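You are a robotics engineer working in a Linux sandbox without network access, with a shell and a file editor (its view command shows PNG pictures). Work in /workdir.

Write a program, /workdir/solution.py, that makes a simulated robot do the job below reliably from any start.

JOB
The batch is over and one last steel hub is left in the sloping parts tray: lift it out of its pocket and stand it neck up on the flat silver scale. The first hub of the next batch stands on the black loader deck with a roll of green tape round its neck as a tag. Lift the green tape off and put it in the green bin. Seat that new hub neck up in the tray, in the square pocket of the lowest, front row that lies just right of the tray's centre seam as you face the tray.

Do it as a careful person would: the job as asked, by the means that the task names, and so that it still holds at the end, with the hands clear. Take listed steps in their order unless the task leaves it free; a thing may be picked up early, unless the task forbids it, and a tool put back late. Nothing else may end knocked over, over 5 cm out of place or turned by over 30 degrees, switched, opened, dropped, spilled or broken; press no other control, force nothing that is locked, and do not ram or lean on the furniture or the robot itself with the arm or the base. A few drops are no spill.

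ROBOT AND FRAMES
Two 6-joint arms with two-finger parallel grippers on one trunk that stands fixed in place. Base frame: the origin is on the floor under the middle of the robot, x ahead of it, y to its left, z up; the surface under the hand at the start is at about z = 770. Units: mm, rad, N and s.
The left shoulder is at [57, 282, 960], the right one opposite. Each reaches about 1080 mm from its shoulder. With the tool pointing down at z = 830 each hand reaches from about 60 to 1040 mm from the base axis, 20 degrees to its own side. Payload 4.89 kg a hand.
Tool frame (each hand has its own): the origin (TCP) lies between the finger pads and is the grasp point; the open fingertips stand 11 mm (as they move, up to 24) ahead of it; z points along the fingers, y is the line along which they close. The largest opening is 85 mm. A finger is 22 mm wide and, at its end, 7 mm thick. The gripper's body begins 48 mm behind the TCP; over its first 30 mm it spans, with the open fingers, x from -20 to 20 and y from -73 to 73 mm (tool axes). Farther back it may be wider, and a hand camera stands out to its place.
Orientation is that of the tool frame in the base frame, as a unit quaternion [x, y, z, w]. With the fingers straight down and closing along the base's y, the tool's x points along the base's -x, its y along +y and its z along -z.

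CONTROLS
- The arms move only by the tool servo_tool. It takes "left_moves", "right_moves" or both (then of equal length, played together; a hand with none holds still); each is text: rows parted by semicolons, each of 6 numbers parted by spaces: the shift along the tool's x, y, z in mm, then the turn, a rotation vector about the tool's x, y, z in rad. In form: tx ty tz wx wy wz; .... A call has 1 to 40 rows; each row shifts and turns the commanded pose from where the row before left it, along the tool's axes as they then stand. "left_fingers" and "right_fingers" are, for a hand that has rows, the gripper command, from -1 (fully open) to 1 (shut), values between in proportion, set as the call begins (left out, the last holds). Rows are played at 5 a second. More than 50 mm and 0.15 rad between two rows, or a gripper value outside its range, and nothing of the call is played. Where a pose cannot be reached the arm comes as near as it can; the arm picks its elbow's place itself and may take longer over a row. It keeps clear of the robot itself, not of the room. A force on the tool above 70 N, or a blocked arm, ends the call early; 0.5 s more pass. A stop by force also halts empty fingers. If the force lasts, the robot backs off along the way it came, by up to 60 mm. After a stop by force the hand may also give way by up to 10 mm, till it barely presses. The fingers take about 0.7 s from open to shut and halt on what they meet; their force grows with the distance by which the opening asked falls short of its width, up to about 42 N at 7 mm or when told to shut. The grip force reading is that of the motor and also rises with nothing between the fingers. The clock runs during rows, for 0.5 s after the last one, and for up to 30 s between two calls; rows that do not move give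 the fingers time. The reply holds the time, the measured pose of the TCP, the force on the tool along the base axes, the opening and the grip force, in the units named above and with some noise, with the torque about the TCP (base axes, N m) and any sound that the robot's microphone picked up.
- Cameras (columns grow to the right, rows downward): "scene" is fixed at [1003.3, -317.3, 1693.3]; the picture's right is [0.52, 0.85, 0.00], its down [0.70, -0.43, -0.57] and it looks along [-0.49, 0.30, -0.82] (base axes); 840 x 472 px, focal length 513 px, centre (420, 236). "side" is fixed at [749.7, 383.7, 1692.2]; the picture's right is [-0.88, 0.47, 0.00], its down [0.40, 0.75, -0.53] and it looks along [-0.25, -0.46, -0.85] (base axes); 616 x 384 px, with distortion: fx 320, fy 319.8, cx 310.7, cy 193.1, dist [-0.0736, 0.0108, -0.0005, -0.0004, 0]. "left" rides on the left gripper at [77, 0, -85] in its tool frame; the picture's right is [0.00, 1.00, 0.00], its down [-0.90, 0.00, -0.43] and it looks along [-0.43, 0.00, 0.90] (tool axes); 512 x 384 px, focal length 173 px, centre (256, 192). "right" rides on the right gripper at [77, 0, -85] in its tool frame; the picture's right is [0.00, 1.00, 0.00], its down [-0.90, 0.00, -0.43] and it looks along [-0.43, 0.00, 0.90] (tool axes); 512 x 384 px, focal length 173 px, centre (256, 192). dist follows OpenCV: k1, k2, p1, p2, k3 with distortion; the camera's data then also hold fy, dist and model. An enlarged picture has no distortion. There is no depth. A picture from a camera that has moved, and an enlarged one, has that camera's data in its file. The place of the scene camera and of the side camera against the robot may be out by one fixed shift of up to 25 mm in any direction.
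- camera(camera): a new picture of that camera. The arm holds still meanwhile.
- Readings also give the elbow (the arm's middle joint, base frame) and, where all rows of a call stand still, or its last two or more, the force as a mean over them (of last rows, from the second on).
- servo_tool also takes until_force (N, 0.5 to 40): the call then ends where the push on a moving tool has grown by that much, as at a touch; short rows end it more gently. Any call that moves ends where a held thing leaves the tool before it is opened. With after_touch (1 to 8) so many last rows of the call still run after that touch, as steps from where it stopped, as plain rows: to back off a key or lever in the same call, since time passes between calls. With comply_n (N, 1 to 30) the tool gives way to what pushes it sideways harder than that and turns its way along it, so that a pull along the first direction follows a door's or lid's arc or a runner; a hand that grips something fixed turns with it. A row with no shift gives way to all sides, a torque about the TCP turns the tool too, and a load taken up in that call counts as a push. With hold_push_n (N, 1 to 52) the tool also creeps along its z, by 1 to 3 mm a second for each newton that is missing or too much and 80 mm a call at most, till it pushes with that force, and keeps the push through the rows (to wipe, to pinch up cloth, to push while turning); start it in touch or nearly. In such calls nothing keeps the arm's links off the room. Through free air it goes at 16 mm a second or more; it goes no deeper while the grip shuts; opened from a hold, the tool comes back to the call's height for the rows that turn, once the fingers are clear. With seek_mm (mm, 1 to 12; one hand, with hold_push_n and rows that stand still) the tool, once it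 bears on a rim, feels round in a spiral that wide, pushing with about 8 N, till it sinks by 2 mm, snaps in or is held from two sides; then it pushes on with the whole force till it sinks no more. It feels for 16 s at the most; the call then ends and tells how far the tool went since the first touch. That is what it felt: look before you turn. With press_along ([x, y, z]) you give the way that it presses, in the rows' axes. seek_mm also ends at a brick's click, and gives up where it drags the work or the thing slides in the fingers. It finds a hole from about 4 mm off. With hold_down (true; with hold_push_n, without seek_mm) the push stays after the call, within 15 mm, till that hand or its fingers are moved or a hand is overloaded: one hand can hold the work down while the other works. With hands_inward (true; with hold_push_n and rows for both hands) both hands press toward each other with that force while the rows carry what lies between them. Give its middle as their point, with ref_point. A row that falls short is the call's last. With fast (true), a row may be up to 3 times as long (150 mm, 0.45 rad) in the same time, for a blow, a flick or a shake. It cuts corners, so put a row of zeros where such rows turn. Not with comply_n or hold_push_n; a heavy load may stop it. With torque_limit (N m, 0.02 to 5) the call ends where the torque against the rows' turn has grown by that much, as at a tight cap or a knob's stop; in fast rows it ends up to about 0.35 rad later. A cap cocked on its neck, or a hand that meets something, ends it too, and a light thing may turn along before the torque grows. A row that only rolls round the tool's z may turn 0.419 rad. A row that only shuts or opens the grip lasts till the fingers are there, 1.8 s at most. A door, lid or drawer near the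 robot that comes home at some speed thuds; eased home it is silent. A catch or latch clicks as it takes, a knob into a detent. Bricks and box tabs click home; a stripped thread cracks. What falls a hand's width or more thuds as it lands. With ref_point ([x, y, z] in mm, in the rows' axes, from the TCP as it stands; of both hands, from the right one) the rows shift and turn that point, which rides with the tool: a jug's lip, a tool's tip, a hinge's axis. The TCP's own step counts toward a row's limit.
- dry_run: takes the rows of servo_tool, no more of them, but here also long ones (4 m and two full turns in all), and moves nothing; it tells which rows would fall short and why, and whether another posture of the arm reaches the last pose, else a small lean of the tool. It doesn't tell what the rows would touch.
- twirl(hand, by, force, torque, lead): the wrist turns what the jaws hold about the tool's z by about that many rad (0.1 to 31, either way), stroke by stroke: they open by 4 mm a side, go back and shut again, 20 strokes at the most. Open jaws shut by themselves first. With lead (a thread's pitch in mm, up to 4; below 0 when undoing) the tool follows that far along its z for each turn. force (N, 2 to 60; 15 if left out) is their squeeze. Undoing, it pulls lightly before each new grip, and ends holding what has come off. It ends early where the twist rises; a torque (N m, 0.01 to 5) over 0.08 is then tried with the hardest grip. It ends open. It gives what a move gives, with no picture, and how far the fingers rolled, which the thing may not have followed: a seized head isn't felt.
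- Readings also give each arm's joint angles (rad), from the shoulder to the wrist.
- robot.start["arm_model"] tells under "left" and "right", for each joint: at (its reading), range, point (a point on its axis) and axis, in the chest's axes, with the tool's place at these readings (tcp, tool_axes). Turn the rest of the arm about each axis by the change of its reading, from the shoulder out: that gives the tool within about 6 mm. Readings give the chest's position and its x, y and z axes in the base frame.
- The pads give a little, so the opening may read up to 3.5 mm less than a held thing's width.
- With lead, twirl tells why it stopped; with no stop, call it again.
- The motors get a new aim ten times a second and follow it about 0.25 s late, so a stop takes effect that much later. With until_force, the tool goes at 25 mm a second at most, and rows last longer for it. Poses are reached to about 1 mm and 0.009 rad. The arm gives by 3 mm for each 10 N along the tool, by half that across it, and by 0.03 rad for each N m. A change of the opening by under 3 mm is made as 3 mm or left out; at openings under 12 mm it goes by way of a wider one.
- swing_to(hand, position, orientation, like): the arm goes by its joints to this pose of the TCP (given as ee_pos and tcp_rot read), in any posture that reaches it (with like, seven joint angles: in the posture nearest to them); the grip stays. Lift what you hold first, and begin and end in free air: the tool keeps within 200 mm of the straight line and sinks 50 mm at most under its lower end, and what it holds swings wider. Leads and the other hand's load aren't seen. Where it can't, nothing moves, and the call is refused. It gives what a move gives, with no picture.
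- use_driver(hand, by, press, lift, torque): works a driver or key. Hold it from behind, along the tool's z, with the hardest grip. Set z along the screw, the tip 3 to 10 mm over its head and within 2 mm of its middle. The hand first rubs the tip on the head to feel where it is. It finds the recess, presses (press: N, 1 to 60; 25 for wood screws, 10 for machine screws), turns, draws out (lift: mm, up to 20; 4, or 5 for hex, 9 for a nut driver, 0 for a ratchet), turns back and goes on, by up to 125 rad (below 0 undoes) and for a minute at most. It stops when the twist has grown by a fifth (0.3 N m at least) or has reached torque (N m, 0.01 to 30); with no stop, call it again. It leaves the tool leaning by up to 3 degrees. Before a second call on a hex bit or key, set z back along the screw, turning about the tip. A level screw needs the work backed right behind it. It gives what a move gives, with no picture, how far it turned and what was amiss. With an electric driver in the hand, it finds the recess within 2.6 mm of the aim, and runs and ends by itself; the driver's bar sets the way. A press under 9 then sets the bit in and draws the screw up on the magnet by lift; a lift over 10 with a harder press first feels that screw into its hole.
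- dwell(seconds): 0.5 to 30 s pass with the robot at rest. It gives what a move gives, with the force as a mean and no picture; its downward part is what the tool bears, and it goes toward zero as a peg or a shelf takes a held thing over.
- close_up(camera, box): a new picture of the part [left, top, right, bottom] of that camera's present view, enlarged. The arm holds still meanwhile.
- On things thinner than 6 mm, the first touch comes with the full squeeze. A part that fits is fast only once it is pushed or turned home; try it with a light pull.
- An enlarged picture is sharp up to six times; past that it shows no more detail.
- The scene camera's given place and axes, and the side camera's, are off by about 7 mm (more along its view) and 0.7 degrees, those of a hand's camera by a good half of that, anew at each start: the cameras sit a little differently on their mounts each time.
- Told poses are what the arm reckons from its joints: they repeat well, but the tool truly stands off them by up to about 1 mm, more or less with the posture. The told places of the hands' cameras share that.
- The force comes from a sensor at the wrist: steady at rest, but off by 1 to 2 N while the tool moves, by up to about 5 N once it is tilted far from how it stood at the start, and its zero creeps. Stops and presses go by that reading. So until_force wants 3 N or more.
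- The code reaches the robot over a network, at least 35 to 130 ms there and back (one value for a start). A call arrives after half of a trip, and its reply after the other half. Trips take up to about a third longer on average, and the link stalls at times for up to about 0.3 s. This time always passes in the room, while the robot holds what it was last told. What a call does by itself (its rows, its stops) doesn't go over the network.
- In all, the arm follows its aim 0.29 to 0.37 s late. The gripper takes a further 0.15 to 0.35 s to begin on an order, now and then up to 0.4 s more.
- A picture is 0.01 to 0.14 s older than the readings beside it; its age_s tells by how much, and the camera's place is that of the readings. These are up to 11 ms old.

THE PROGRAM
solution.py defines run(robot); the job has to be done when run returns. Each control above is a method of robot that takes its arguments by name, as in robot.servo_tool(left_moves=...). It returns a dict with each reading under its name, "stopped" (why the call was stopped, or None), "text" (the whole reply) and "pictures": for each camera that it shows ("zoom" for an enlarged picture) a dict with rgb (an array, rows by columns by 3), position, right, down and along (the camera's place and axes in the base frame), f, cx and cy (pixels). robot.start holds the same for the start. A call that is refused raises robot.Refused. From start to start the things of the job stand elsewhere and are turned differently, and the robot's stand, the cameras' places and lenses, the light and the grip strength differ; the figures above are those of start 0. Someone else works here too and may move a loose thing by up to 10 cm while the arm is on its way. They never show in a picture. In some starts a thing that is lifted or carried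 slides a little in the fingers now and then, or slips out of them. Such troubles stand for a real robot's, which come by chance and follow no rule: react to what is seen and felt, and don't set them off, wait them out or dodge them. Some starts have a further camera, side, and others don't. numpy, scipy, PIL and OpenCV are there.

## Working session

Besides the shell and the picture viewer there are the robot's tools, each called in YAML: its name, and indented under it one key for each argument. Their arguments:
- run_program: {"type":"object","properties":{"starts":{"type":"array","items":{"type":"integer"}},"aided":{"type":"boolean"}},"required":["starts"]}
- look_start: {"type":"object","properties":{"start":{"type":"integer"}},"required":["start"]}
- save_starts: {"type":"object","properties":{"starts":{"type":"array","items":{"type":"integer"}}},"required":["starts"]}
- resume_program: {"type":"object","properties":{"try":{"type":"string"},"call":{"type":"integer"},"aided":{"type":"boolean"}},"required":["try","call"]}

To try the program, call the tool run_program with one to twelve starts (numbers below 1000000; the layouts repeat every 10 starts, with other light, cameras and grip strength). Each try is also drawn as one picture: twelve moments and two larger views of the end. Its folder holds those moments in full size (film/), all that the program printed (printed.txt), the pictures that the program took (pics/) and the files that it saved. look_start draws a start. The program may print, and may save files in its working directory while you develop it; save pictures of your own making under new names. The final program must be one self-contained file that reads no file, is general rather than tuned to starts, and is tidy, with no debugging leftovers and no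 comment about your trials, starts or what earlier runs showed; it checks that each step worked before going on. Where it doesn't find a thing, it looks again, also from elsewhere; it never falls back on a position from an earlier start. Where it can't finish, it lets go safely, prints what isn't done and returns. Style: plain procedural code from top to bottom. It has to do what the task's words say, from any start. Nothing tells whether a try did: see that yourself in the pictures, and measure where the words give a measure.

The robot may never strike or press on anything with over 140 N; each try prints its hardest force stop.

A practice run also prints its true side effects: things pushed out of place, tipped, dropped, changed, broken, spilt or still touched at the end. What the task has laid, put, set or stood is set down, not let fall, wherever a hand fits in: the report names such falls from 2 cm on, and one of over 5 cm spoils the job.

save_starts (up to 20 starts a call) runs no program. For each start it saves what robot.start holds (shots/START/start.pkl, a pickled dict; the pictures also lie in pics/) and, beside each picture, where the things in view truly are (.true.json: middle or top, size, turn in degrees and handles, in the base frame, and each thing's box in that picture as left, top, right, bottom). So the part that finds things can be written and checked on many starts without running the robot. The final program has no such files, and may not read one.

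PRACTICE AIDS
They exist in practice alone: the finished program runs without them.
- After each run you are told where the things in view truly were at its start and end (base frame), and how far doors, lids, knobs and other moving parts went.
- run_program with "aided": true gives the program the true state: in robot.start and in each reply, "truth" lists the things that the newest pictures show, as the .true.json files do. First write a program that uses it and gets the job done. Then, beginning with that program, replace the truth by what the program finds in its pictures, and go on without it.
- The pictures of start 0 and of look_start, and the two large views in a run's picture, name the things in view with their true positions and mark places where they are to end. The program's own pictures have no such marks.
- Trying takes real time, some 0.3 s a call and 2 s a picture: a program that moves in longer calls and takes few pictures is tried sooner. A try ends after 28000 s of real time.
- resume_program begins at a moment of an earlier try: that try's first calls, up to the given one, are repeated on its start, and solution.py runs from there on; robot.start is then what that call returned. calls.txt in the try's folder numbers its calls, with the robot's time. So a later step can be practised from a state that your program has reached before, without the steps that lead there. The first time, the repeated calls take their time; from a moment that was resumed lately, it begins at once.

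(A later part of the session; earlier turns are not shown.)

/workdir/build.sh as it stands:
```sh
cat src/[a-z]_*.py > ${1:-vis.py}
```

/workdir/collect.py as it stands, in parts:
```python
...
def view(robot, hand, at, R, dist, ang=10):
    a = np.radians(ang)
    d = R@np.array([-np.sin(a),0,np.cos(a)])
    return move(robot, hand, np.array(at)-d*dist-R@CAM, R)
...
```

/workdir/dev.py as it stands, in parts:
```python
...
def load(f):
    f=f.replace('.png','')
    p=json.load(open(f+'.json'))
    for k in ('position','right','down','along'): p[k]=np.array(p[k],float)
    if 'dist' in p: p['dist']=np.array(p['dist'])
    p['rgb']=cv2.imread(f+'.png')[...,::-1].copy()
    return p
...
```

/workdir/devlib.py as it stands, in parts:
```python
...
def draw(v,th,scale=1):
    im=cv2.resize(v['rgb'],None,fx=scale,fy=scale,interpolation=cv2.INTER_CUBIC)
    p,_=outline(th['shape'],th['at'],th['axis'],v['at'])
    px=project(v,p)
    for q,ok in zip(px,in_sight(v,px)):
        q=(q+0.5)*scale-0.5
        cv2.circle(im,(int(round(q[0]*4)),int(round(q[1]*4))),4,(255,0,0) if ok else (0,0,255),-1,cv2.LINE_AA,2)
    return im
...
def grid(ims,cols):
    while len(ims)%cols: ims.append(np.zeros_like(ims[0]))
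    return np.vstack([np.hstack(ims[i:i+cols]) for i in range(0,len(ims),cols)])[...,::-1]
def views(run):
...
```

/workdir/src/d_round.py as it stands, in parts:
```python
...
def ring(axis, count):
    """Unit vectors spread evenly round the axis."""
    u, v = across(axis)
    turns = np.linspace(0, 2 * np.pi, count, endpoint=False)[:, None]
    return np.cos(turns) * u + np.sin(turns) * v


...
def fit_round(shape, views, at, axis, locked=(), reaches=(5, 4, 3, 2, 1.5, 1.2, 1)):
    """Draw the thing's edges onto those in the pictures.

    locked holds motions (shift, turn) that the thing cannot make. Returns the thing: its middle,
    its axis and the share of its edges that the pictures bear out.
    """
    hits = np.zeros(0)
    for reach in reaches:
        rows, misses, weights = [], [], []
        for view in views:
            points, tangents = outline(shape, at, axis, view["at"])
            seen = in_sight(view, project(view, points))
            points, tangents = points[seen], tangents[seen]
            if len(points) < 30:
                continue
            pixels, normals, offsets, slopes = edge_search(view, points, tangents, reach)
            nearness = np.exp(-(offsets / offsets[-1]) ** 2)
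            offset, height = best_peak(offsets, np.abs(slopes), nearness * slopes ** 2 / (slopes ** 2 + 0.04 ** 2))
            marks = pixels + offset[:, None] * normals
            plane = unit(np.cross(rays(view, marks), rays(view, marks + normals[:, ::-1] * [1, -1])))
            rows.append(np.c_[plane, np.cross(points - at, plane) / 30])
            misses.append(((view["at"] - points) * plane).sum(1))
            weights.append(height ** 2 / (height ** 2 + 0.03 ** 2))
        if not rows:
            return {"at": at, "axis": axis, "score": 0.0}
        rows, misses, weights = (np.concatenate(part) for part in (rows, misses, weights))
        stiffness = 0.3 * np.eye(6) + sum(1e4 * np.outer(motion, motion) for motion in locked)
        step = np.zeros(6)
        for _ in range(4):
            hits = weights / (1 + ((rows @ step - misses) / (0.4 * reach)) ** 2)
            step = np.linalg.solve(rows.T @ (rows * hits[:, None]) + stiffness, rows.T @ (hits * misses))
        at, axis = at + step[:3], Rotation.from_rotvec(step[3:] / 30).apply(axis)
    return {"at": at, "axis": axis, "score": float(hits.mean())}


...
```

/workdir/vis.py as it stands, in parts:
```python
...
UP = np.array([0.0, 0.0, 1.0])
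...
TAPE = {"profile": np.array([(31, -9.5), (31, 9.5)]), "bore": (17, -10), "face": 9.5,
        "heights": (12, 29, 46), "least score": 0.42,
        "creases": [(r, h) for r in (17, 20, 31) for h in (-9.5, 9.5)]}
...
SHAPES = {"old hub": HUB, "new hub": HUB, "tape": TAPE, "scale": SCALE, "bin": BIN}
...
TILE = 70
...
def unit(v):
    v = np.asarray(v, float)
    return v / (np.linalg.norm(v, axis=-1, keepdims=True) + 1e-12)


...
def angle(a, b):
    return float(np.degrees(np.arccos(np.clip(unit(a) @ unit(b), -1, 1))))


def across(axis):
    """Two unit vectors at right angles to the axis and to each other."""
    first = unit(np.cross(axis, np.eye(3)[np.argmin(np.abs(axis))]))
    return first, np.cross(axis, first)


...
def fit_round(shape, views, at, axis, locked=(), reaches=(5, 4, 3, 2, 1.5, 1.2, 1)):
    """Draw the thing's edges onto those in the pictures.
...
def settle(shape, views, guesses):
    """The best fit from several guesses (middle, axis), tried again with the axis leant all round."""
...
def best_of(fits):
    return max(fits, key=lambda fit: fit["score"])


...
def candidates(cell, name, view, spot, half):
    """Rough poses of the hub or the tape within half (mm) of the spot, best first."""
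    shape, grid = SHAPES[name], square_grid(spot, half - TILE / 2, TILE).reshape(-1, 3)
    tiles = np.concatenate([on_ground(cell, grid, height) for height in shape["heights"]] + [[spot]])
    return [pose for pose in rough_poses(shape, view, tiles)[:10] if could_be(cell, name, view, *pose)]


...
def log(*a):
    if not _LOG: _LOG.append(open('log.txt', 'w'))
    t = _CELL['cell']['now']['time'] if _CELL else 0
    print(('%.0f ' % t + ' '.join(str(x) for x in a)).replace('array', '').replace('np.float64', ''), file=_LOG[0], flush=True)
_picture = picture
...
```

```bash
cd /workdir && sh build.sh && sh build.sh solution.py && cat t6.py && ls runs && cat runs/008_start24/log.txt
```

```text
from devlib import *
ims=[]
def green(v,at,axis):
    u,w=across(axis); t=np.linspace(0,2*np.pi,24,endpoint=False)[:,None]
    px=project(v,at+25.5*(np.cos(t)*u+np.sin(t)*w)); ok=in_sight(v,px)
    return sample(tint(v,1),px)[ok].mean()
for s in range(13,23):
    D,tray,m=loadrun(s)
    for tags in (('tape_above',),('tape_near',),('tape_above','tape_near'),('in_bin',)):
        F=[d for d in D if d['tag'] in tags and d['zoom']]
        if not F: continue
        V=[mk(d,m) for d in F]
        T=[t for t in F[0]['truth'] if t['name']=='insulating tape'][0]; c=np.array(T['centre'])
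        M=sorted(match_round(TAPE,V[0],c+[10,15,0]),key=lambda q:-q[0])
        q=M[0]; ax=q[2]*np.sign(q[2][2])
        a=fit_round(TAPE,V,q[1],ax); b=fit_round(TAPE,V,q[1],UP)
        print(s,tags,[round(x[0],2) for x in M[:2]],round(angle(ax,UP)),'|',a['at']-c,round(angle(a['axis'],UP),1),round(a['score'],2),'|',b['at']-c,round(angle(b['axis'],UP),1),round(b['score'],2),'g',round(green(V[0],b['at'],UP),2))
        if s in (13,14,19) and len(tags)==1: ims.append(crop(V[0],b,380,48))
cv2.imwrite('v/a.png',grid(ims,3))
002_start0
003_start0
004_start1
004_start10
004_start11
004_start12
004_start2
004_start3
004_start4
004_start5
004_start6
004_start7
004_start8
004_start9
005_start13
005_start14
005_start15
005_start16
005_start17
005_start18
005_start19
005_start20
005_start21
005_start22
006_start0
007_start23
007_start24
008_start16
008_start21
008_start24
009_start13
009_start14
009_start24
30 tray [835.9  109.54 845.38] 0.18679502398490488 {'left': ([ 2.13,  0.41,  0.17, -0.  ,  0.01, -0.  ]), 'right': ([ 1.12, -1.62,  3.7 ,  0.  ,  0.01, -0.01])}
30 survey {'scale': ([511.9 , 179.54, 787.88]), 'tape': ([561.8 , -22.5 , 817.88]), 'new hub': ([561.8 , -22.5 , 807.88]), 'small thing 3': ([481.98, 361.47, 769.88]), 'small thing 4': ([709.26, 367.19, 769.88]), 'bin': ([ 471.9 , -380.46,  849.88])}
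39 lookout old hub [835.9  109.54 845.38] [(([826.31, 265.8 , 866.99]), 0.53), (([907.1 , 260.11, 918.64]), 0.23), (([906.75, -36.76, 925.36]), 0.28), (([961.76, 313.04, 918.64]), 0.22)]
60 inspect old hub left {'at': ([828.  , 266.24, 865.93]), 'axis': ([-0.24, -0.01,  0.97]), 'score': 0.5202222082988713}
60 ways 7
69 drift old hub [-0.38 -0.02 -0.  ] 0.5641690210546487
73 drift old hub [-0.45 -0.46 -0.  ] 0.5490009990854903
78 closed 31.9 32 33.8
82 weight 7.220000000000001
82 load [ 0.64 -0.35 27.01] [-0.02 -0.   -1.  ] 0.63 3 was [ 0.4  -0.35 27.56]
87 hover scale (([525.9 , 179.54, 787.88]), 0)
89 hover scale (([525.9 , 179.54, 787.88]), 0)
89 load [ 0.17 -0.33 26.73] [-0.02 -0.   -1.  ] 0.66 3 was [ 0.64 -0.35 27.01]
92 set down 18.55701576179399 17.800000000000068
106 inspect old hub left {'at': ([526.23, 180.59, 823.49]), 'axis': ([ 0.02, -0.01,  1.  ]), 'score': 0.4867506397317531}
110 scale [511.9  179.54 787.88] 0 [529.9  179.54 787.88]
110 on scale [-3.67  1.05 -0.39] 1.3418844005659323
123 inspect tape right {'at': ([560.64, -29.66, 815.97]), 'axis': ([ 0.04, -0.01,  1.  ]), 'score': 0.46222062276199916}
123 ways 25
128 drift tape [0.02 0.07 0.  ] 0.43620331375697413
132 drift tape [-0.54 -0.1   0.  ] 0.45620993889223677
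137 closed 61.9 62 32.9
142 weight 0.79
142 load [-0.49  0.05 12.06] [ 0.04  0.01 -1.  ] 0.55 141 was [-0.24  0.04 12.82]
150 hover bin (([ 467.9 , -380.46,  849.88]), -9)
158 set down 26.40647701225373 26.300000000000068
171 inspect tape right {'at': ([ 473.4 , -379.61,  782.93]), 'axis': ([-0.02,  0.  ,  1.  ]), 'score': 0.4914457383266097}
175 bin [ 471.9  -380.46  849.88] -9 [ 471.9  -380.46  849.88]
175 in bin [  1.35   1.07 -66.95]
185 inspect new hub left {'at': ([560.38, -29.35, 806.02]), 'axis': ([-0.01, -0.01,  1.  ]), 'score': 0.4619890480438048}
189 lookout new hub [560.64 -29.66 769.88] [(([561.41, -28.15, 799.31]), 0.41), (([564.84, -29.17, 779.52]), 0.48), (([718.2 ,  42.43, 841.46]), 0.34), (([729.46,  48.6 , 823.16]), 0.29)]
201 inspect new hub left {'at': ([560.63, -29.53, 805.79]), 'axis': ([ 0.02, -0.01,  1.  ]), 'score': 0.4817254866381127}
201 ways 7
209 drift new hub [-0.71 -0.12  0.  ] 0.5898737904814301
213 drift new hub [-0.41 -0.04  0.  ] 0.5981548081676958
218 closed 31.9 32 33.6
222 weight 7.55
222 load [ 0.82 -0.26 25.65] [-0.02 -0.01 -1.  ] 0.7 3 was [ 0.03 -0.26 26.71]
226 load [ 0.74 -0.26 26.5 ] [-0.02 -0.01 -1.  ] 0.62 3 was [ 0.82 -0.26 25.65]
233 pocket 19.724451032554487 [-2.1, 0.6, -4.3]
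246 inspect new hub left {'at': ([831.54,  53.7 , 866.44]), 'axis': ([-0.26, -0.  ,  0.97]), 'score': 0.5115558679184924}
246 seated [ 0.81  0.14 -0.54] 0.14115336186433297
255 inspect old hub left {'at': ([526.12, 180.57, 823.47]), 'axis': ([ 0.02, -0.01,  1.  ]), 'score': 0.47889285074978233}
259 lookout old hub [526.23 180.59 787.88] [(([525.99, 180.87, 824.1 ]), 0.58), (([531.8 , 181.07, 790.58]), 0.51), (([681.63, 345.37, 799.84]), 0.47), (([691.42, 354.99, 783.14]), 0.58)]
269 inspect old hub left {'at': ([526.29, 180.59, 823.34]), 'axis': ([ 0.02, -0.01,  1.  ]), 'score': 0.4948904456172347}
273 scale [511.9  179.54 787.88] 0 [529.9  179.54 787.88]
273 on scale [-3.61  1.04 -0.54] 1.2488473637289546
```

```bash
cd /workdir && cat > t7.py <<'E'
from devlib import *
import sys
def pairs(run):
    V=[v for v in views(run) if v['half']==90]
    out=[];i=0
    while i+1<len(V):
        if np.allclose(V[i]['spot'],V[i+1]['spot']): out.append(V[i:i+2]); i+=2
        else: i+=1
    return out
def insp(name,P):
    cell=dict(P[0]['cell']); cell['things']={k:v for k,v in cell['things'].items() if k in('scale','bin')}
    spot=P[0]['spot']
    poses=[candidates(cell,name,v,spot,TILE)[:2] for v in P]
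    if not any(poses): return None
    guesses=poses[0]+poses[1]
    if all(poses):
        lines = unit([found[0][0] - view["at"] for found, view in zip(poses, P)])
        off_line = [np.eye(3) - np.outer(line, line) for line in lines]
        crossing = np.linalg.solve(sum(off_line), sum(off @ view["at"] for off, view in zip(off_line, P)))
        guesses += [(crossing, found[0][1]) for found in poses]
    return settle(SHAPES[name],P,guesses)
if __name__=='__main__':
  res=[]
  for run in sys.argv[2:]:
    for k,P in enumerate(pairs(run)):
        for name in ('new hub','tape'):
            t0=time.time(); th=insp(name,P)
            if th is None: continue
            sh=SHAPES[name]
            lock=[np.r_[0,0,0,s] for s in across(th['axis'])]
            a=[fit_round(sh,[v],th['at'],th['axis'],lock+[np.r_[unit(th['at']-v['at']),0,0,0]],(2,1.5,1.2,1)) for v in P]
            b=[fit_round(sh,[v],th['at'],th['axis'],(),(2,1.5,1.2,1)) for v in P]
            print(run,k,name,th['at'].round(),round(angle(th['axis'],UP)),'J %.2f'%th['score'],'shift',[round(x['score'],2) for x in a],[round(np.linalg.norm(x['at']-th['at']),1) for x in a],'free',[round(x['score'],2) for x in b],'%.0fs'%(time.time()-t0),flush=True)
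            res.append((run,k,name,th))
  pickle.dump(res,open(sys.argv[1],'wb'))
E
(OMP_NUM_THREADS=1 python t7.py r1.pkl 009_start24 009_start13 009_start14 > o1.txt &  OMP_NUM_THREADS=1 python t7.py r2.pkl 008_start24 008_start16 008_start21 > o2.txt; wait); sed 's/np.float64//g' o1.txt o2.txt
```

```text
009_start24 0 new hub [706. 330. 809.] 153 J 0.31 shift [0.22, 0.44] [(0.4), (0.2)] free [0.22, 0.5] 5s
009_start24 1 new hub [743.  98. 805.] 77 J 0.20 shift [0.17, 0.21] [(0.2), (0.2)] free [0.17, 0.28] 2s
009_start24 2 new hub [841. -15. 896.] 48 J 0.16 shift [0.26, 0.09] [(0.3), (1.1)] free [0.29, 0.12] 2s
009_start24 3 new hub [409. 186. 804.] 87 J 0.28 shift [0.26, 0.29] [(0.2), (0.2)] free [0.29, 0.29] 3s
009_start24 5 new hub [750.   6. 813.] 72 J 0.24 shift [0.28, 0.23] [(0.7), (1.1)] free [0.29, 0.24] 2s
009_start24 6 new hub [828. 266. 866.] 17 J 0.49 shift [0.54, 0.51] [(0.5), (1.3)] free [0.69, 0.67] 3s
009_start24 7 new hub [562. -27. 806.] 161 J 0.41 shift [0.39, 0.48] [(0.9), (0.1)] free [0.38, 0.5] 3s
009_start24 7 tape [560. -30. 816.] 2 J 0.45 shift [0.5, 0.51] [(0.8), (0.6)] free [0.66, 0.62] 3s
009_start24 8 new hub [ 600. -325.  789.] 76 J 0.18 shift [0.13, 0.23] [(0.9), (1.9)] free [0.14, 0.23] 2s
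009_start24 8 tape [ 552. -325.  806.] 69 J 0.39 shift [0.7, 0.1] [(0.0), (0.1)] free [0.7, 0.1] 3s
009_start24 9 new hub [ 349. -381.  814.] 89 J 0.29 shift [0.23, 0.35] [(0.1), (0.6)] free [0.24, 0.35] 3s
009_start24 9 tape [ 353. -362.  823.] 91 J 0.48 shift [0.27, 0.43] [(0.5), (0.8)] free [0.31, 0.73] 2s
009_start13 0 new hub [701. 331. 808.] 152 J 0.30 shift [0.19, 0.5] [(0.7), (0.1)] free [0.19, 0.5] 3s
009_start13 1 new hub [744.  98. 808.] 74 J 0.23 shift [0.18, 0.26] [(0.3), (0.3)] free [0.2, 0.29] 2s
009_start13 2 new hub [842. -16. 894.] 52 J 0.18 shift [0.29, 0.11] [(0.2), (0.0)] free [0.28, 0.13] 2s
009_start13 3 new hub [410. 184. 798.] 89 J 0.26 shift [0.27, 0.25] [(0.0), (0.5)] free [0.31, 0.28] 3s
009_start13 5 new hub [749.   6. 815.] 73 J 0.27 shift [0.3, 0.25] [(0.3), (0.3)] free [0.31, 0.27] 3s
009_start13 6 new hub [828. 266. 866.] 15 J 0.68 shift [0.74, 0.73] [(0.2), (0.2)] free [0.75, 0.73] 3s
009_start13 7 new hub [563. -27. 807.] 157 J 0.42 shift [0.38, 0.48] [(0.1), (0.0)] free [0.39, 0.47] 2s
009_start13 7 tape [561. -30. 817.] 0 J 0.66 shift [0.66, 0.64] [(0.1), (0.1)] free [0.67, 0.67] 3s
009_start13 8 new hub [ 621. -303.  791.] 94 J 0.18 shift [0.11, 0.28] [(0.4), (0.1)] free [0.11, 0.29] 2s
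009_start13 8 tape [ 610. -272.  777.] 81 J 0.41 shift [0.62, 0.21] [(3.0), (0.1)] free [0.51, 0.22] 2s
009_start13 9 new hub [ 368. -294.  798.] 91 J 0.35 shift [0.28, 0.41] [(0.5), (0.1)] free [0.29, 0.35] 3s
009_start13 9 tape [ 403. -263.  788.] 78 J 0.46 shift [0.77, 0.15] [(0.2), (0.2)] free [0.79, 0.15] 2s
009_start14 0 new hub [706. 324. 811.] 153 J 0.33 shift [0.25, 0.4] [(0.1), (0.1)] free [0.23, 0.42] 3s
009_start14 1 new hub [750.  81. 795.] 72 J 0.26 shift [0.28, 0.2] [(0.3), (0.8)] free [0.28, 0.25] 3s
009_start14 2 new hub [839. -17. 900.] 47 J 0.16 shift [0.25, 0.1] [(0.8), (1.0)] free [0.29, 0.13] 2s
009_start14 3 new hub [411. 193. 797.] 85 J 0.25 shift [0.34, 0.22] [(0.1), (1.0)] free [0.36, 0.23] 2s
009_start14 5 new hub [750.   4. 815.] 71 J 0.27 shift [0.31, 0.26] [(0.1), (1.1)] free [0.31, 0.28] 2s
009_start14 6 new hub [828. 265. 867.] 14 J 0.56 shift [0.64, 0.62] [(0.5), (0.6)] free [0.74, 0.74] 3s
009_start14 7 new hub [563. -28. 808.] 161 J 0.42 shift [0.38, 0.48] [(0.3), (0.1)] free [0.38, 0.48] 3s
009_start14 7 tape [561. -31. 818.] 0 J 0.58 shift [0.63, 0.62] [(0.4), (0.3)] free [0.67, 0.66] 2s
009_start14 8 new hub [ 591. -401.  813.] 68 J 0.27 shift [0.4, 0.11] [(0.2), (0.6)] free [0.42, 0.16] 3s
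009_start14 8 tape [ 579. -387.  813.] 76 J 0.56 shift [0.14, 0.67] [(2.1), (0.4)] free [0.68, 0.81] 2s
009_start14 9 new hub [ 351. -383.  811.] 93 J 0.32 shift [0.26, 0.41] [(0.3), (0.2)] free [0.32, 0.33] 3s
009_start14 9 tape [ 363. -357.  776.] 89 J 0.46 shift [0.45, 0.47] [(0.7), (0.7)] free [0.46, 0.47] 3s
008_start24 0 new hub [828. 266. 866.] 14 J 0.52 shift [0.56, 0.54] [(0.6), (0.7)] free [0.68, 0.67] 6s
008_start24 1 new hub [526. 181. 823.] 1 J 0.49 shift [0.57, 0.5] [(0.5), (0.9)] free [0.65, 0.61] 3s
008_start24 2 new hub [563. -28. 806.] 164 J 0.40 shift [0.4, 0.43] [(0.4), (0.4)] free [0.42, 0.5] 3s
008_start24 2 tape [561. -30. 816.] 2 J 0.46 shift [0.51, 0.53] [(1.0), (0.9)] free [0.66, 0.66] 3s
008_start24 3 new hub [ 474. -380.  787.] 5 J 0.26 shift [0.26, 0.24] [(0.3), (0.2)] free [0.28, 0.24] 3s
008_start24 3 tape [ 473. -380.  783.] 1 J 0.49 shift [0.69, 0.61] [(0.5), (0.7)] free [0.72, 0.67] 3s
008_start24 4 new hub [560. -29. 806.] 1 J 0.46 shift [0.53, 0.56] [(1.0), (0.4)] free [0.55, 0.63] 3s
008_start24 5 new hub [561. -30. 806.] 1 J 0.48 shift [0.64, 0.52] [(0.4), (1.0)] free [0.68, 0.67] 3s
008_start24 6 new hub [832.  54. 866.] 15 J 0.51 shift [0.68, 0.68] [(1.5), (0.2)] free [0.67, 0.67] 3s
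008_start24 7 new hub [526. 181. 823.] 1 J 0.48 shift [0.56, 0.49] [(0.5), (1.0)] free [0.65, 0.61] 3s
008_start24 8 new hub [526. 181. 823.] 1 J 0.49 shift [0.58, 0.5] [(0.5), (0.8)] free [0.66, 0.61] 3s
008_start16 0 new hub [828. 266. 866.] 15 J 0.66 shift [0.74, 0.72] [(0.2), (0.4)] free [0.74, 0.73] 3s
008_start16 1 new hub [529. 177. 824.] 1 J 0.56 shift [0.59, 0.58] [(0.5), (0.3)] free [0.71, 0.63] 3s
008_start16 2 new hub [561. -29. 817.] 13 J 0.39 shift [0.29, 0.49] [(0.3), (0.1)] free [0.3, 0.51] 3s
008_start16 2 tape [560. -30. 817.] 2 J 0.55 shift [0.59, 0.62] [(0.6), (0.3)] free [0.64, 0.65] 2s
008_start16 3 new hub [ 641. -371.  771.] 7 J 0.29 shift [0.3, 0.26] [(0.1), (0.3)] free [0.31, 0.28] 3s
008_start16 3 tape [ 639. -376.  784.] 1 J 0.53 shift [0.57, 0.64] [(0.6), (0.3)] free [0.62, 0.67] 3s
008_start16 4 new hub [560. -31. 806.] 0 J 0.55 shift [0.63, 0.67] [(0.5), (0.3)] free [0.65, 0.68] 3s
008_start16 5 new hub [829.  54. 867.] 15 J 0.60 shift [0.72, 0.7] [(0.3), (0.5)] free [0.73, 0.71] 3s
008_start16 6 new hub [529. 177. 824.] 0 J 0.53 shift [0.72, 0.63] [(0.2), (1.2)] free [0.71, 0.63] 3s
008_start21 0 new hub [778. 266. 866.] 15 J 0.71 shift [0.72, 0.73] [(0.2), (0.1)] free [0.72, 0.73] 3s
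008_start21 1 new hub [481. 180. 824.] 0 J 0.67 shift [0.71, 0.63] [(0.1), (0.1)] free [0.71, 0.63] 3s
008_start21 2 new hub [511. -29. 817.] 13 J 0.39 shift [0.28, 0.49] [(0.2), (0.0)] free [0.31, 0.5] 3s
008_start21 2 tape [510. -30. 817.] 1 J 0.62 shift [0.63, 0.64] [(0.2), (0.2)] free [0.68, 0.65] 2s
008_start21 3 new hub [ 426. -372.  783.] 16 J 0.30 shift [0.4, 0.26] [(0.2), (1.1)] free [0.39, 0.28] 3s
008_start21 3 tape [ 425. -372.  785.] 1 J 0.67 shift [0.7, 0.64] [(0.1), (0.1)] free [0.71, 0.67] 3s
008_start21 4 new hub [510. -30. 806.] 0 J 0.66 shift [0.66, 0.68] [(0.1), (0.1)] free [0.66, 0.68] 3s
008_start21 5 new hub [780.  55. 866.] 15 J 0.72 shift [0.72, 0.73] [(0.1), (0.1)] free [0.71, 0.73] 3s
008_start21 6 new hub [481. 180. 824.] 0 J 0.67 shift [0.72, 0.64] [(0.1), (0.1)] free [0.72, 0.64] 3s
```

```bash
cd /workdir && cat > t8.py <<'E'
from t7 import *
res=pickle.load(open('r1.pkl','rb'))
ims=[]
for run,k,name,th in res:
    if name=='tape' and k in(8,9) and run!='009_start13':
        P=pairs(run)[k]; th['shape']=TAPE
        ims+=[cv2.resize(draw(v,th),(400,300)) for v in P]
cv2.imwrite('v/a.png',grid(ims,4))
E
python t8.py
```

```text
(no output)
```

View /workdir/v/a.png

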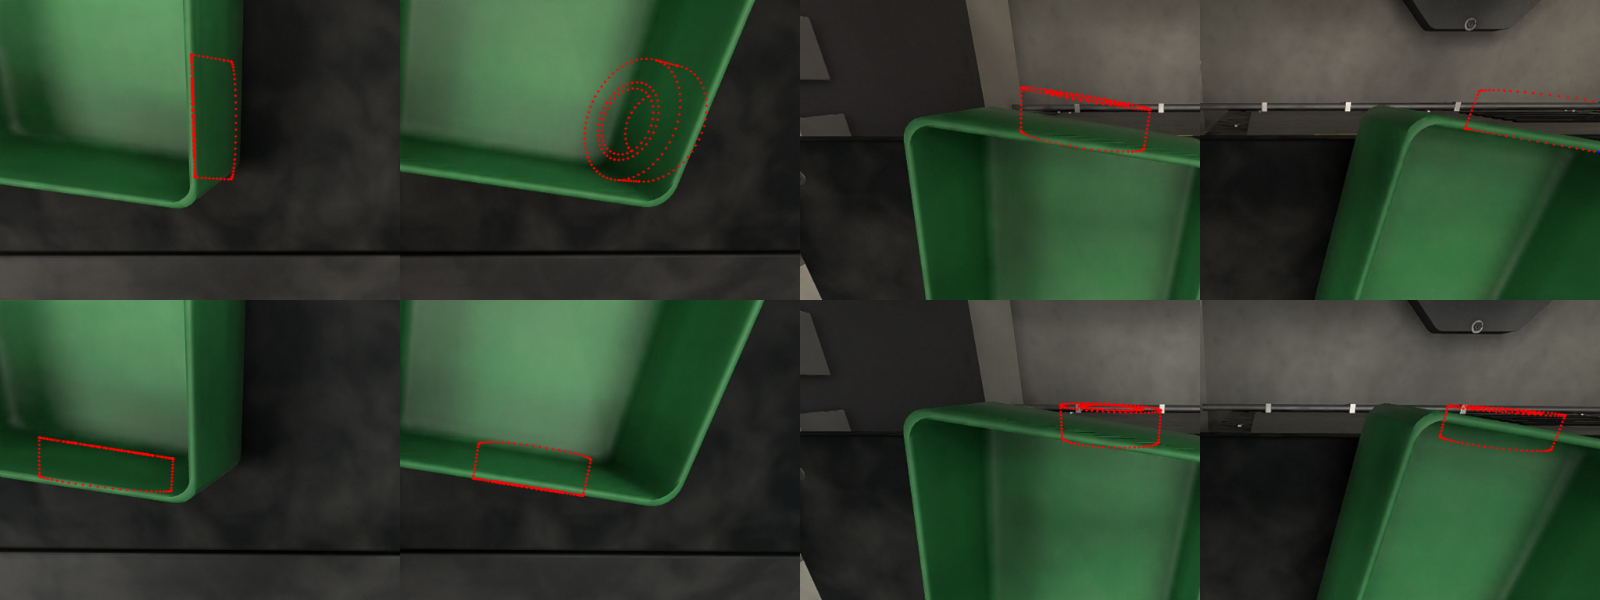

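```bash
cd /workdir && python - <<'E'
s=open('src/d_round.py').read()
s=s.replace('''    its axis and the share of its edges that the pictures bear out.
    """
    hits = np.zeros(0)
    for reach in reaches:
        rows, misses, weights = [], [], []
''','''    its axis and its score, the share of its edges that the pictures bear out in the worst direction.
    """
    for reach in reaches:
        rows, misses, weights, slants = [], [], [], []
''')
s=s.replace('''            weights.append(height ** 2 / (height ** 2 + 0.03 ** 2))
''','''            weights.append(height ** 2 / (height ** 2 + 0.03 ** 2))
            slants.append((normals @ ring(UP, 8)[:4, :2].T) ** 4)
''')
s=s.replace('''        rows, misses, weights = (np.concatenate(part) for part in (rows, misses, weights))
''','''        rows, misses, weights, slants = (np.concatenate(part) for part in (rows, misses, weights, slants))
''')
s=s.replace('''"score": float(hits.mean())}''','''"score": float((hits @ slants / (slants.sum(0) + 1)).min())}''')
open('src/d_round.py','w').write(s)
E
sh build.sh
(OMP_NUM_THREADS=1 python t7.py r1.pkl 009_start24 009_start13 009_start14 > o1.txt &  OMP_NUM_THREADS=1 python t7.py r2.pkl 008_start24 008_start16 008_start21 > o2.txt; wait); sed 's/np.float64//g; s/shift.*free/free/' o1.txt o2.txt
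```

```text
009_start24 0 new hub [705. 330. 805.] 156 J 0.25 free [0.15, 0.38] 4s
009_start24 1 new hub [743. 123. 808.] 85 J 0.18 free [0.23, 0.1] 2s
009_start24 2 new hub [841. -15. 896.] 48 J 0.12 free [0.21, 0.08] 2s
009_start24 3 new hub [409. 167. 790.] 90 J 0.17 free [0.13, 0.21] 3s
009_start24 5 new hub [749.  -4. 822.] 73 J 0.09 free [0.05, 0.12] 2s
009_start24 6 new hub [828. 266. 866.] 17 J 0.44 free [0.66, 0.64] 3s
009_start24 7 new hub [562. -27. 806.] 161 J 0.37 free [0.29, 0.43] 3s
009_start24 7 tape [560. -30. 817.] 1 J 0.41 free [0.64, 0.61] 3s
009_start24 8 new hub [ 600. -325.  789.] 76 J 0.13 free [0.12, 0.07] 2s
009_start24 8 tape [ 580. -377.  805.] 79 J 0.17 free [0.27, 0.05] 2s
009_start24 9 new hub [ 388. -465.  812.] 122 J 0.16 free [0.15, 0.13] 2s
009_start24 9 tape [ 359. -354.  794.] 88 J 0.18 free [0.15, 0.23] 2s
009_start13 0 new hub [701. 331. 808.] 152 J 0.28 free [0.17, 0.45] 3s
009_start13 1 new hub [737. 127. 821.] 80 J 0.20 free [0.22, 0.2] 2s
009_start13 2 new hub [842. -16. 894.] 52 J 0.16 free [0.22, 0.09] 2s
009_start13 3 new hub [410. 194. 804.] 88 J 0.19 free [0.26, 0.14] 2s
009_start13 5 new hub [748.  -5. 825.] 74 J 0.12 free [0.1, 0.13] 2s
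009_start13 6 new hub [828. 266. 866.] 15 J 0.66 free [0.73, 0.7] 3s
009_start13 7 new hub [563. -27. 807.] 157 J 0.39 free [0.29, 0.41] 2s
009_start13 7 tape [561. -30. 817.] 0 J 0.64 free [0.66, 0.64] 2s
009_start13 8 new hub [ 621. -303.  791.] 94 J 0.17 free [0.05, 0.16] 1s
009_start13 8 tape [ 610. -272.  777.] 81 J 0.24 free [0.17, 0.17] 1s
009_start13 9 new hub [ 368. -294.  798.] 92 J 0.18 free [0.27, 0.06] 1s
009_start13 9 tape [ 389. -267.  836.] 72 J 0.18 free [0.13, 0.17] 1s
009_start14 0 new hub [706. 324. 811.] 153 J 0.31 free [0.2, 0.39] 3s
009_start14 1 new hub [750.  81. 795.] 72 J 0.18 free [0.24, 0.09] 2s
009_start14 2 new hub [874.   9. 899.] 49 J 0.14 free [0.25, 0.08] 2s
009_start14 3 new hub [411. 193. 797.] 85 J 0.13 free [0.25, 0.03] 2s
009_start14 5 new hub [750.  -7. 823.] 72 J 0.10 free [0.09, 0.1] 2s
009_start14 6 new hub [828. 265. 867.] 14 J 0.52 free [0.73, 0.71] 3s
009_start14 7 new hub [563. -28. 808.] 161 J 0.38 free [0.3, 0.43] 2s
009_start14 7 tape [561. -31. 818.] 0 J 0.55 free [0.65, 0.64] 2s
009_start14 8 new hub [ 582. -351.  851.] 74 J 0.13 free [0.13, 0.11] 2s
009_start14 8 tape [ 579. -376.  816.] 76 J 0.17 free [0.3, 0.04] 2s
009_start14 9 new hub [ 351. -403.  811.] 93 J 0.16 free [0.23, 0.08] 2s
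009_start14 9 tape [ 362. -353.  791.] 92 J 0.17 free [0.07, 0.29] 2s
008_start24 0 new hub [828. 266. 866.] 14 J 0.49 free [0.66, 0.64] 6s
008_start24 1 new hub [526. 181. 823.] 1 J 0.43 free [0.61, 0.58] 3s
008_start24 2 new hub [561. -29. 816.] 13 J 0.36 free [0.26, 0.48] 3s
008_start24 2 tape [561. -30. 816.] 2 J 0.42 free [0.65, 0.64] 3s
008_start24 3 new hub [ 474. -380.  786.] 6 J 0.24 free [0.25, 0.22] 3s
008_start24 3 tape [ 473. -380.  783.] 1 J 0.38 free [0.64, 0.62] 3s
008_start24 4 new hub [560. -29. 806.] 1 J 0.43 free [0.47, 0.57] 3s
008_start24 5 new hub [561. -30. 806.] 1 J 0.43 free [0.66, 0.65] 3s
008_start24 6 new hub [832.  54. 866.] 15 J 0.48 free [0.65, 0.63] 3s
008_start24 7 new hub [526. 181. 823.] 1 J 0.43 free [0.61, 0.59] 3s
008_start24 8 new hub [526. 181. 823.] 1 J 0.45 free [0.62, 0.57] 3s
008_start16 0 new hub [828. 266. 866.] 15 J 0.63 free [0.73, 0.71] 3s
008_start16 1 new hub [529. 177. 824.] 1 J 0.52 free [0.68, 0.6] 3s
008_start16 2 new hub [560. -29. 817.] 13 J 0.37 free [0.26, 0.48] 3s
008_start16 2 tape [560. -30. 817.] 2 J 0.50 free [0.62, 0.63] 3s
008_start16 3 new hub [ 641. -371.  771.] 7 J 0.26 free [0.29, 0.24] 3s
008_start16 3 tape [ 639. -376.  784.] 1 J 0.48 free [0.54, 0.59] 2s
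008_start16 4 new hub [560. -31. 806.] 0 J 0.51 free [0.63, 0.66] 2s
008_start16 5 new hub [829.  54. 867.] 15 J 0.57 free [0.71, 0.67] 2s
008_start16 6 new hub [529. 177. 824.] 0 J 0.50 free [0.68, 0.62] 2s
008_start21 0 new hub [778. 266. 866.] 15 J 0.70 free [0.71, 0.71] 3s
008_start21 1 new hub [481. 180. 824.] 0 J 0.64 free [0.69, 0.6] 3s
008_start21 2 new hub [511. -29. 817.] 13 J 0.37 free [0.29, 0.48] 3s
008_start21 2 tape [510. -30. 817.] 1 J 0.60 free [0.66, 0.62] 3s
008_start21 3 new hub [ 426. -372.  787.] 23 J 0.24 free [0.26, 0.21] 2s
008_start21 3 tape [ 425. -372.  785.] 1 J 0.63 free [0.65, 0.57] 3s
008_start21 4 new hub [510. -30. 806.] 0 J 0.65 free [0.64, 0.65] 3s
008_start21 5 new hub [780.  55. 866.] 15 J 0.70 free [0.68, 0.7] 3s
008_start21 6 new hub [481. 180. 824.] 0 J 0.66 free [0.69, 0.61] 4s
```

```bash
cd /workdir && cat > t9.py <<'E'
from devlib import *
import sys
for run in sys.argv[1:]:
    for v in views(run):
        c=v['cell']
        if v['half']==60:
            name=min([n for n in c['things'] if n in('old hub','new hub','tape')],key=lambda n:np.linalg.norm(c['things'][n]['at']-v['spot']))
            th=c['things'][name]; sh=SHAPES[name]
            locked = [np.r_[0, 0, 0, side] for side in across(th["axis"])] + [np.r_[UP, 0, 0, 0]]
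            a=fit_round(sh,[v],th['at'],th['axis'],locked); b=fit_round(sh,[v],a['at'],a['axis'],(),(2,1.5,1.2,1))
            w=[fit_round(sh,[v],th['at']+d,th['axis'],locked) for d in 20*ring(UP,8)]
            w=[fit_round(sh,[v],x['at'],x['axis'],(),(2,1.5,1.2,1))['score'] for x in w]
            print(run,'drift',name,'%.2f %.2f wrong %.2f'%(a['score'],b['score'],max(w)))
        if v['half']==70:
            load=c['load']; sh=SHAPES[load['name']]; place,axes=v['tool']
            at, axis = place + axes @ load["at"], axes @ load["axis"]
            closing=axes[:,1]
            locked = [np.r_[closing, 0, 0, 0], np.r_[0, 0, 0, np.cross(axis, closing)]]
            F=[fit_round(sh,[v],at-s*UP,axis,locked) for s in (0,4,8)]
            a=best_of(F); b=fit_round(sh,[v],a['at'],a['axis'],(),(2,1.5,1.2,1))
            print(run,'load',load['name'],[round(f['score'],2) for f in F],'%.2f'%b['score'],(b['at']-a['at'])@axes,round(angle(a['axis'],b['axis']),1))
E
python t9.py 008_start24 008_start16 008_start21 007_start23
```

```text
008_start24 drift old hub 0.53 0.71 wrong 0.16
008_start24 drift old hub 0.50 0.67 wrong 0.20
008_start24 load old hub [0.56, 0.29, 0.27] 0.60 [-0.06 -0.09  0.18] 0.7
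008_start24 load old hub [0.56, 0.56, 0.31] 0.59 [-0.05 -0.1   0.09] 0.7
008_start24 drift tape 0.35 0.64 wrong 0.16
008_start24 drift tape 0.39 0.55 wrong 0.20
008_start24 load tape [0.37, 0.36, 0.34] 0.74 [-0.04  0.67 -0.04] 0.2
008_start24 drift new hub 0.53 0.68 wrong 0.15
008_start24 drift new hub 0.53 0.70 wrong 0.18
008_start24 load new hub [0.62, 0.62, 0.38] 0.67 [-0.05 -0.11  0.17] 0.8
008_start24 load new hub [0.53, 0.23, 0.28] 0.57 [-0.22 -0.36  0.24] 1.0
008_start16 drift old hub 0.72 0.73 wrong 0.17
008_start16 drift old hub 0.67 0.71 wrong 0.19
008_start16 load old hub [0.59, 0.29, 0.3] 0.62 [ 0.01 -0.15 -0.01] 0.2
008_start16 load old hub [0.62, 0.62, 0.61] 0.62 [-0.   -0.03  0.01] 0.1
008_start16 drift tape 0.57 0.62 wrong 0.19
008_start16 drift tape 0.50 0.52 wrong 0.22
008_start16 load tape [0.61, 0.6, 0.58] 0.74 [ 0.14 -0.31 -0.19] 0.2
008_start16 drift new hub 0.70 0.73 wrong 0.15
008_start16 drift new hub 0.71 0.75 wrong 0.16
008_start16 load new hub [0.67, 0.66, 0.35] 0.69 [0.   0.09 0.03] 0.4
008_start16 load new hub [0.59, 0.29, 0.28] 0.62 [0.01 0.02 0.01] 0.4
008_start21 drift old hub 0.73 0.73 wrong 0.17
008_start21 drift old hub 0.68 0.69 wrong 0.20
008_start21 load old hub [0.29, 0.32, 0.27] 0.51 [ 1.9  -1.86 -3.47] 1.8
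008_start21 load old hub [0.39, 0.39, 0.35] 0.62 [-0.22 -0.71  0.38] 0.2
008_start21 drift tape 0.65 0.65 wrong 0.18
008_start21 drift tape 0.56 0.56 wrong 0.20
008_start21 load tape [0.59, 0.59, 0.42] 0.75 [ 0.    0.35 -0.04] 0.1
008_start21 drift new hub 0.71 0.71 wrong 0.15
008_start21 drift new hub 0.73 0.75 wrong 0.18
008_start21 load new hub [0.5, 0.49, 0.41] 0.70 [-0.14 -0.5   0.19] 0.0
008_start21 load new hub [0.44, 0.25, 0.29] 0.62 [-0.34 -0.59  0.48] 0.0Traceback (most recent call last):
  File "/workdir/t9.py", line 4, in <module>
    for v in views(run):
             ~~~~~^^^^^
  File "/workdir/devlib.py", line 36, in views
    with open(f'runs/{run}/views.pkl','rb') as f:
         ~~~~^^^^^^^^^^^^^^^^^^^^^^^^^^^^^^
FileNotFoundError: [Errno 2] No such file or directory: 'runs/007_start23/views.pkl'
```

```bash
cd /workdir && grep -E "load|drift" runs/008_start21/log.txt runs/008_start16/log.txt | cut -c1-200; cat > t10.py <<'E'
from devlib import *
import sys
ims=[]
for run in sys.argv[1:]:
    for v in views(run):
        c=v['cell']
        if v['half']==70:
            load=c['load']; sh=SHAPES[load['name']]; place,axes=v['tool']
            at, axis = place + axes @ load["at"], axes @ load["axis"]
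            closing=axes[:,1]
            locked = [np.r_[0, 0, 0, np.cross(axis, closing)]]
            F=[fit_round(sh,[v],at-s*UP,axis,locked) for s in (0,4,8)]
            a=best_of(F); b=fit_round(sh,[v],a['at'],a['axis'],(),(2,1.5,1.2,1))
            print(run,'load',load['name'],[round(f['score'],2) for f in F],(a['at']-place)@axes,a['axis']@axes,'%.2f'%b['score'],(b['at']-a['at'])@axes,round(angle(a['axis'],b['axis']),1))
            if run.endswith('21') and len(ims)<3: b['shape']=sh; ims.append(draw(v,b))
cv2.imwrite('v/a.png',grid(ims,3))
E
python t10.py 008_start24 008_start16 008_start21
```

```text
runs/008_start21/log.txt:68 drift old hub [ 0.06 -0.09  0.  ] 0.7582530055611062
runs/008_start21/log.txt:72 drift old hub [ 0.16 -0.21  0.  ] 0.7193763870984896
runs/008_start21/log.txt:81 load [-0.05  0.2  26.95] [-0.01 -0.01 -1.  ] 0.48 141 was [-0.52  0.22 27.27]
runs/008_start21/log.txt:89 load [-0.25  0.21 26.58] [-0.01 -0.01 -1.  ] 0.58 48 was [-0.52  0.22 27.27]
runs/008_start21/log.txt:128 drift tape [0.11 0.22 0.  ] 0.6700999102563334
runs/008_start21/log.txt:132 drift tape [0.22 0.38 0.  ] 0.6464427489451282
runs/008_start21/log.txt:143 load [ 0.94  0.1  12.7 ] [-0.01  0.   -1.  ] 0.68 3 was [ 0.37  0.09 12.95]
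runs/008_start21/log.txt:191 drift new hub [ 0.07 -0.21 -0.  ] 0.726978263165373
runs/008_start21/log.txt:195 drift new hub [ 0.14  0.01 -0.  ] 0.7623105682291249
runs/008_start21/log.txt:204 load [ 0.49  0.06 26.54] [-0.01 -0.   -1.  ] 0.63 3 was [ 0.1   0.07 26.46]
runs/008_start21/log.txt:209 load [ 1.04  0.05 26.48] [-0.01 -0.   -1.  ] 0.58 3 was [ 0.49  0.06 26.54]
runs/008_start16/log.txt:71 drift old hub [ 0.01 -0.34 -0.  ] 0.7576684478725092
runs/008_start16/log.txt:76 drift old hub [ 0.18 -0.13  0.  ] 0.7095664656161103
runs/008_start16/log.txt:86 load [ 0.98 -0.39 26.66] [-0. -0. -1.] 0.67 3 was [ 0.51 -0.39 27.09]
runs/008_start16/log.txt:94 load [ 0.76 -0.39 33.13] [-0. -0. -1.] 0.73 3 was [ 0.98 -0.39 26.66]
runs/008_start16/log.txt:144 drift tape [-0.63 -0.49  0.  ] 0.6364318992972796
runs/008_start16/log.txt:149 drift tape [-0.41 -0.38  0.  ] 0.6029069728374422
runs/008_start16/log.txt:160 load [ 0.58 -0.04 13.29] [-0.03 -0.01 -1.  ] 0.71 3 was [ 0.48 -0.04 13.5 ]
runs/008_start16/log.txt:212 drift new hub [ 0.    0.26 -0.  ] 0.7254526510873051
runs/008_start16/log.txt:216 drift new hub [0.19 0.18 0.  ] 0.7407444660815309
runs/008_start16/log.txt:226 load [ 0.08 -0.45 26.62] [ 0.    0.01 -1.  ] 0.74 3 was [-0.17 -0.45 26.77]
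runs/008_start16/log.txt:231 load [-0.05 -0.45 26.63] [-0.    0.01 -1.  ] 0.66 3 was [ 0.08 -0.45 26.62]
008_start24 load old hub [0.57, 0.57, 0.43] [ 0.66 -0.23 27.02] [-0.02 -0.   -1.  ] 0.60 [-0.07 -0.21  0.17] 0.7
008_start24 load old hub [0.56, 0.56, 0.32] [ 0.17 -0.25 26.75] [-0.02 -0.   -1.  ] 0.59 [-0.06 -0.19  0.08] 0.7
008_start24 load tape [0.74, 0.74, 0.46] [-0.6   0.72 12.11] [ 0.04  0.   -1.  ] 0.74 [-0.01  0.    0.01] 0.2
008_start24 load new hub [0.62, 0.62, 0.33] [ 0.81 -0.28 25.65] [-0.02 -0.01 -1.  ] 0.67 [-0.05 -0.12  0.17] 0.8
008_start24 load new hub [0.54, 0.54, 0.5] [ 0.57 -0.48 26.69] [-0.02 -0.01 -1.  ] 0.57 [-0.05 -0.14  0.05] 1.0
008_start16 load old hub [0.6, 0.6, 0.49] [ 1.   -0.5  26.63] [-0. -0. -1.] 0.62 [-0.   -0.04  0.01] 0.2
008_start16 load old hub [0.62, 0.62, 0.62] [ 0.76 -0.39 33.13] [-0. -0. -1.] 0.62 [-0.   -0.03  0.01] 0.1
008_start16 load tape [0.74, 0.74, 0.74] [ 0.72 -0.36 13.1 ] [-0.03 -0.01 -1.  ] 0.74 [-0.  0.  0.] 0.1
008_start16 load new hub [0.68, 0.68, 0.37] [ 0.09 -0.28 26.62] [ 0.    0.01 -1.  ] 0.69 [-0.01 -0.08  0.04] 0.4
008_start16 load new hub [0.61, 0.61, 0.47] [-0.03 -0.31 26.58] [-0.    0.01 -1.  ] 0.62 [-0.02 -0.12  0.06] 0.4
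008_start21 load old hub [0.67, 0.67, 0.39] [-0.26 -0.83 27.19] [-0.01 -0.   -1.  ] 0.66 [-0.   -0.01  0.01] 0.1
008_start21 load old hub [0.63, 0.63, 0.42] [-0.41 -0.48 26.85] [-0.01 -0.   -1.  ] 0.62 [ 0.01 -0.03 -0.03] 0.1
008_start21 load tape [0.75, 0.75, 0.47] [ 0.95  0.46 12.67] [-0.01  0.   -1.  ] 0.75 [-0.   -0.   -0.01] 0.1
008_start21 load new hub [0.7, 0.7, 0.45] [ 0.34 -0.45 26.74] [-0.01 -0.   -1.  ] 0.70 [-0.  0.  0.] 0.0
008_start21 load new hub [0.62, 0.62, 0.5] [ 0.7  -0.54 26.96] [-0.01 -0.   -1.  ] 0.62 [ 0. -0. -0.] 0.0
```

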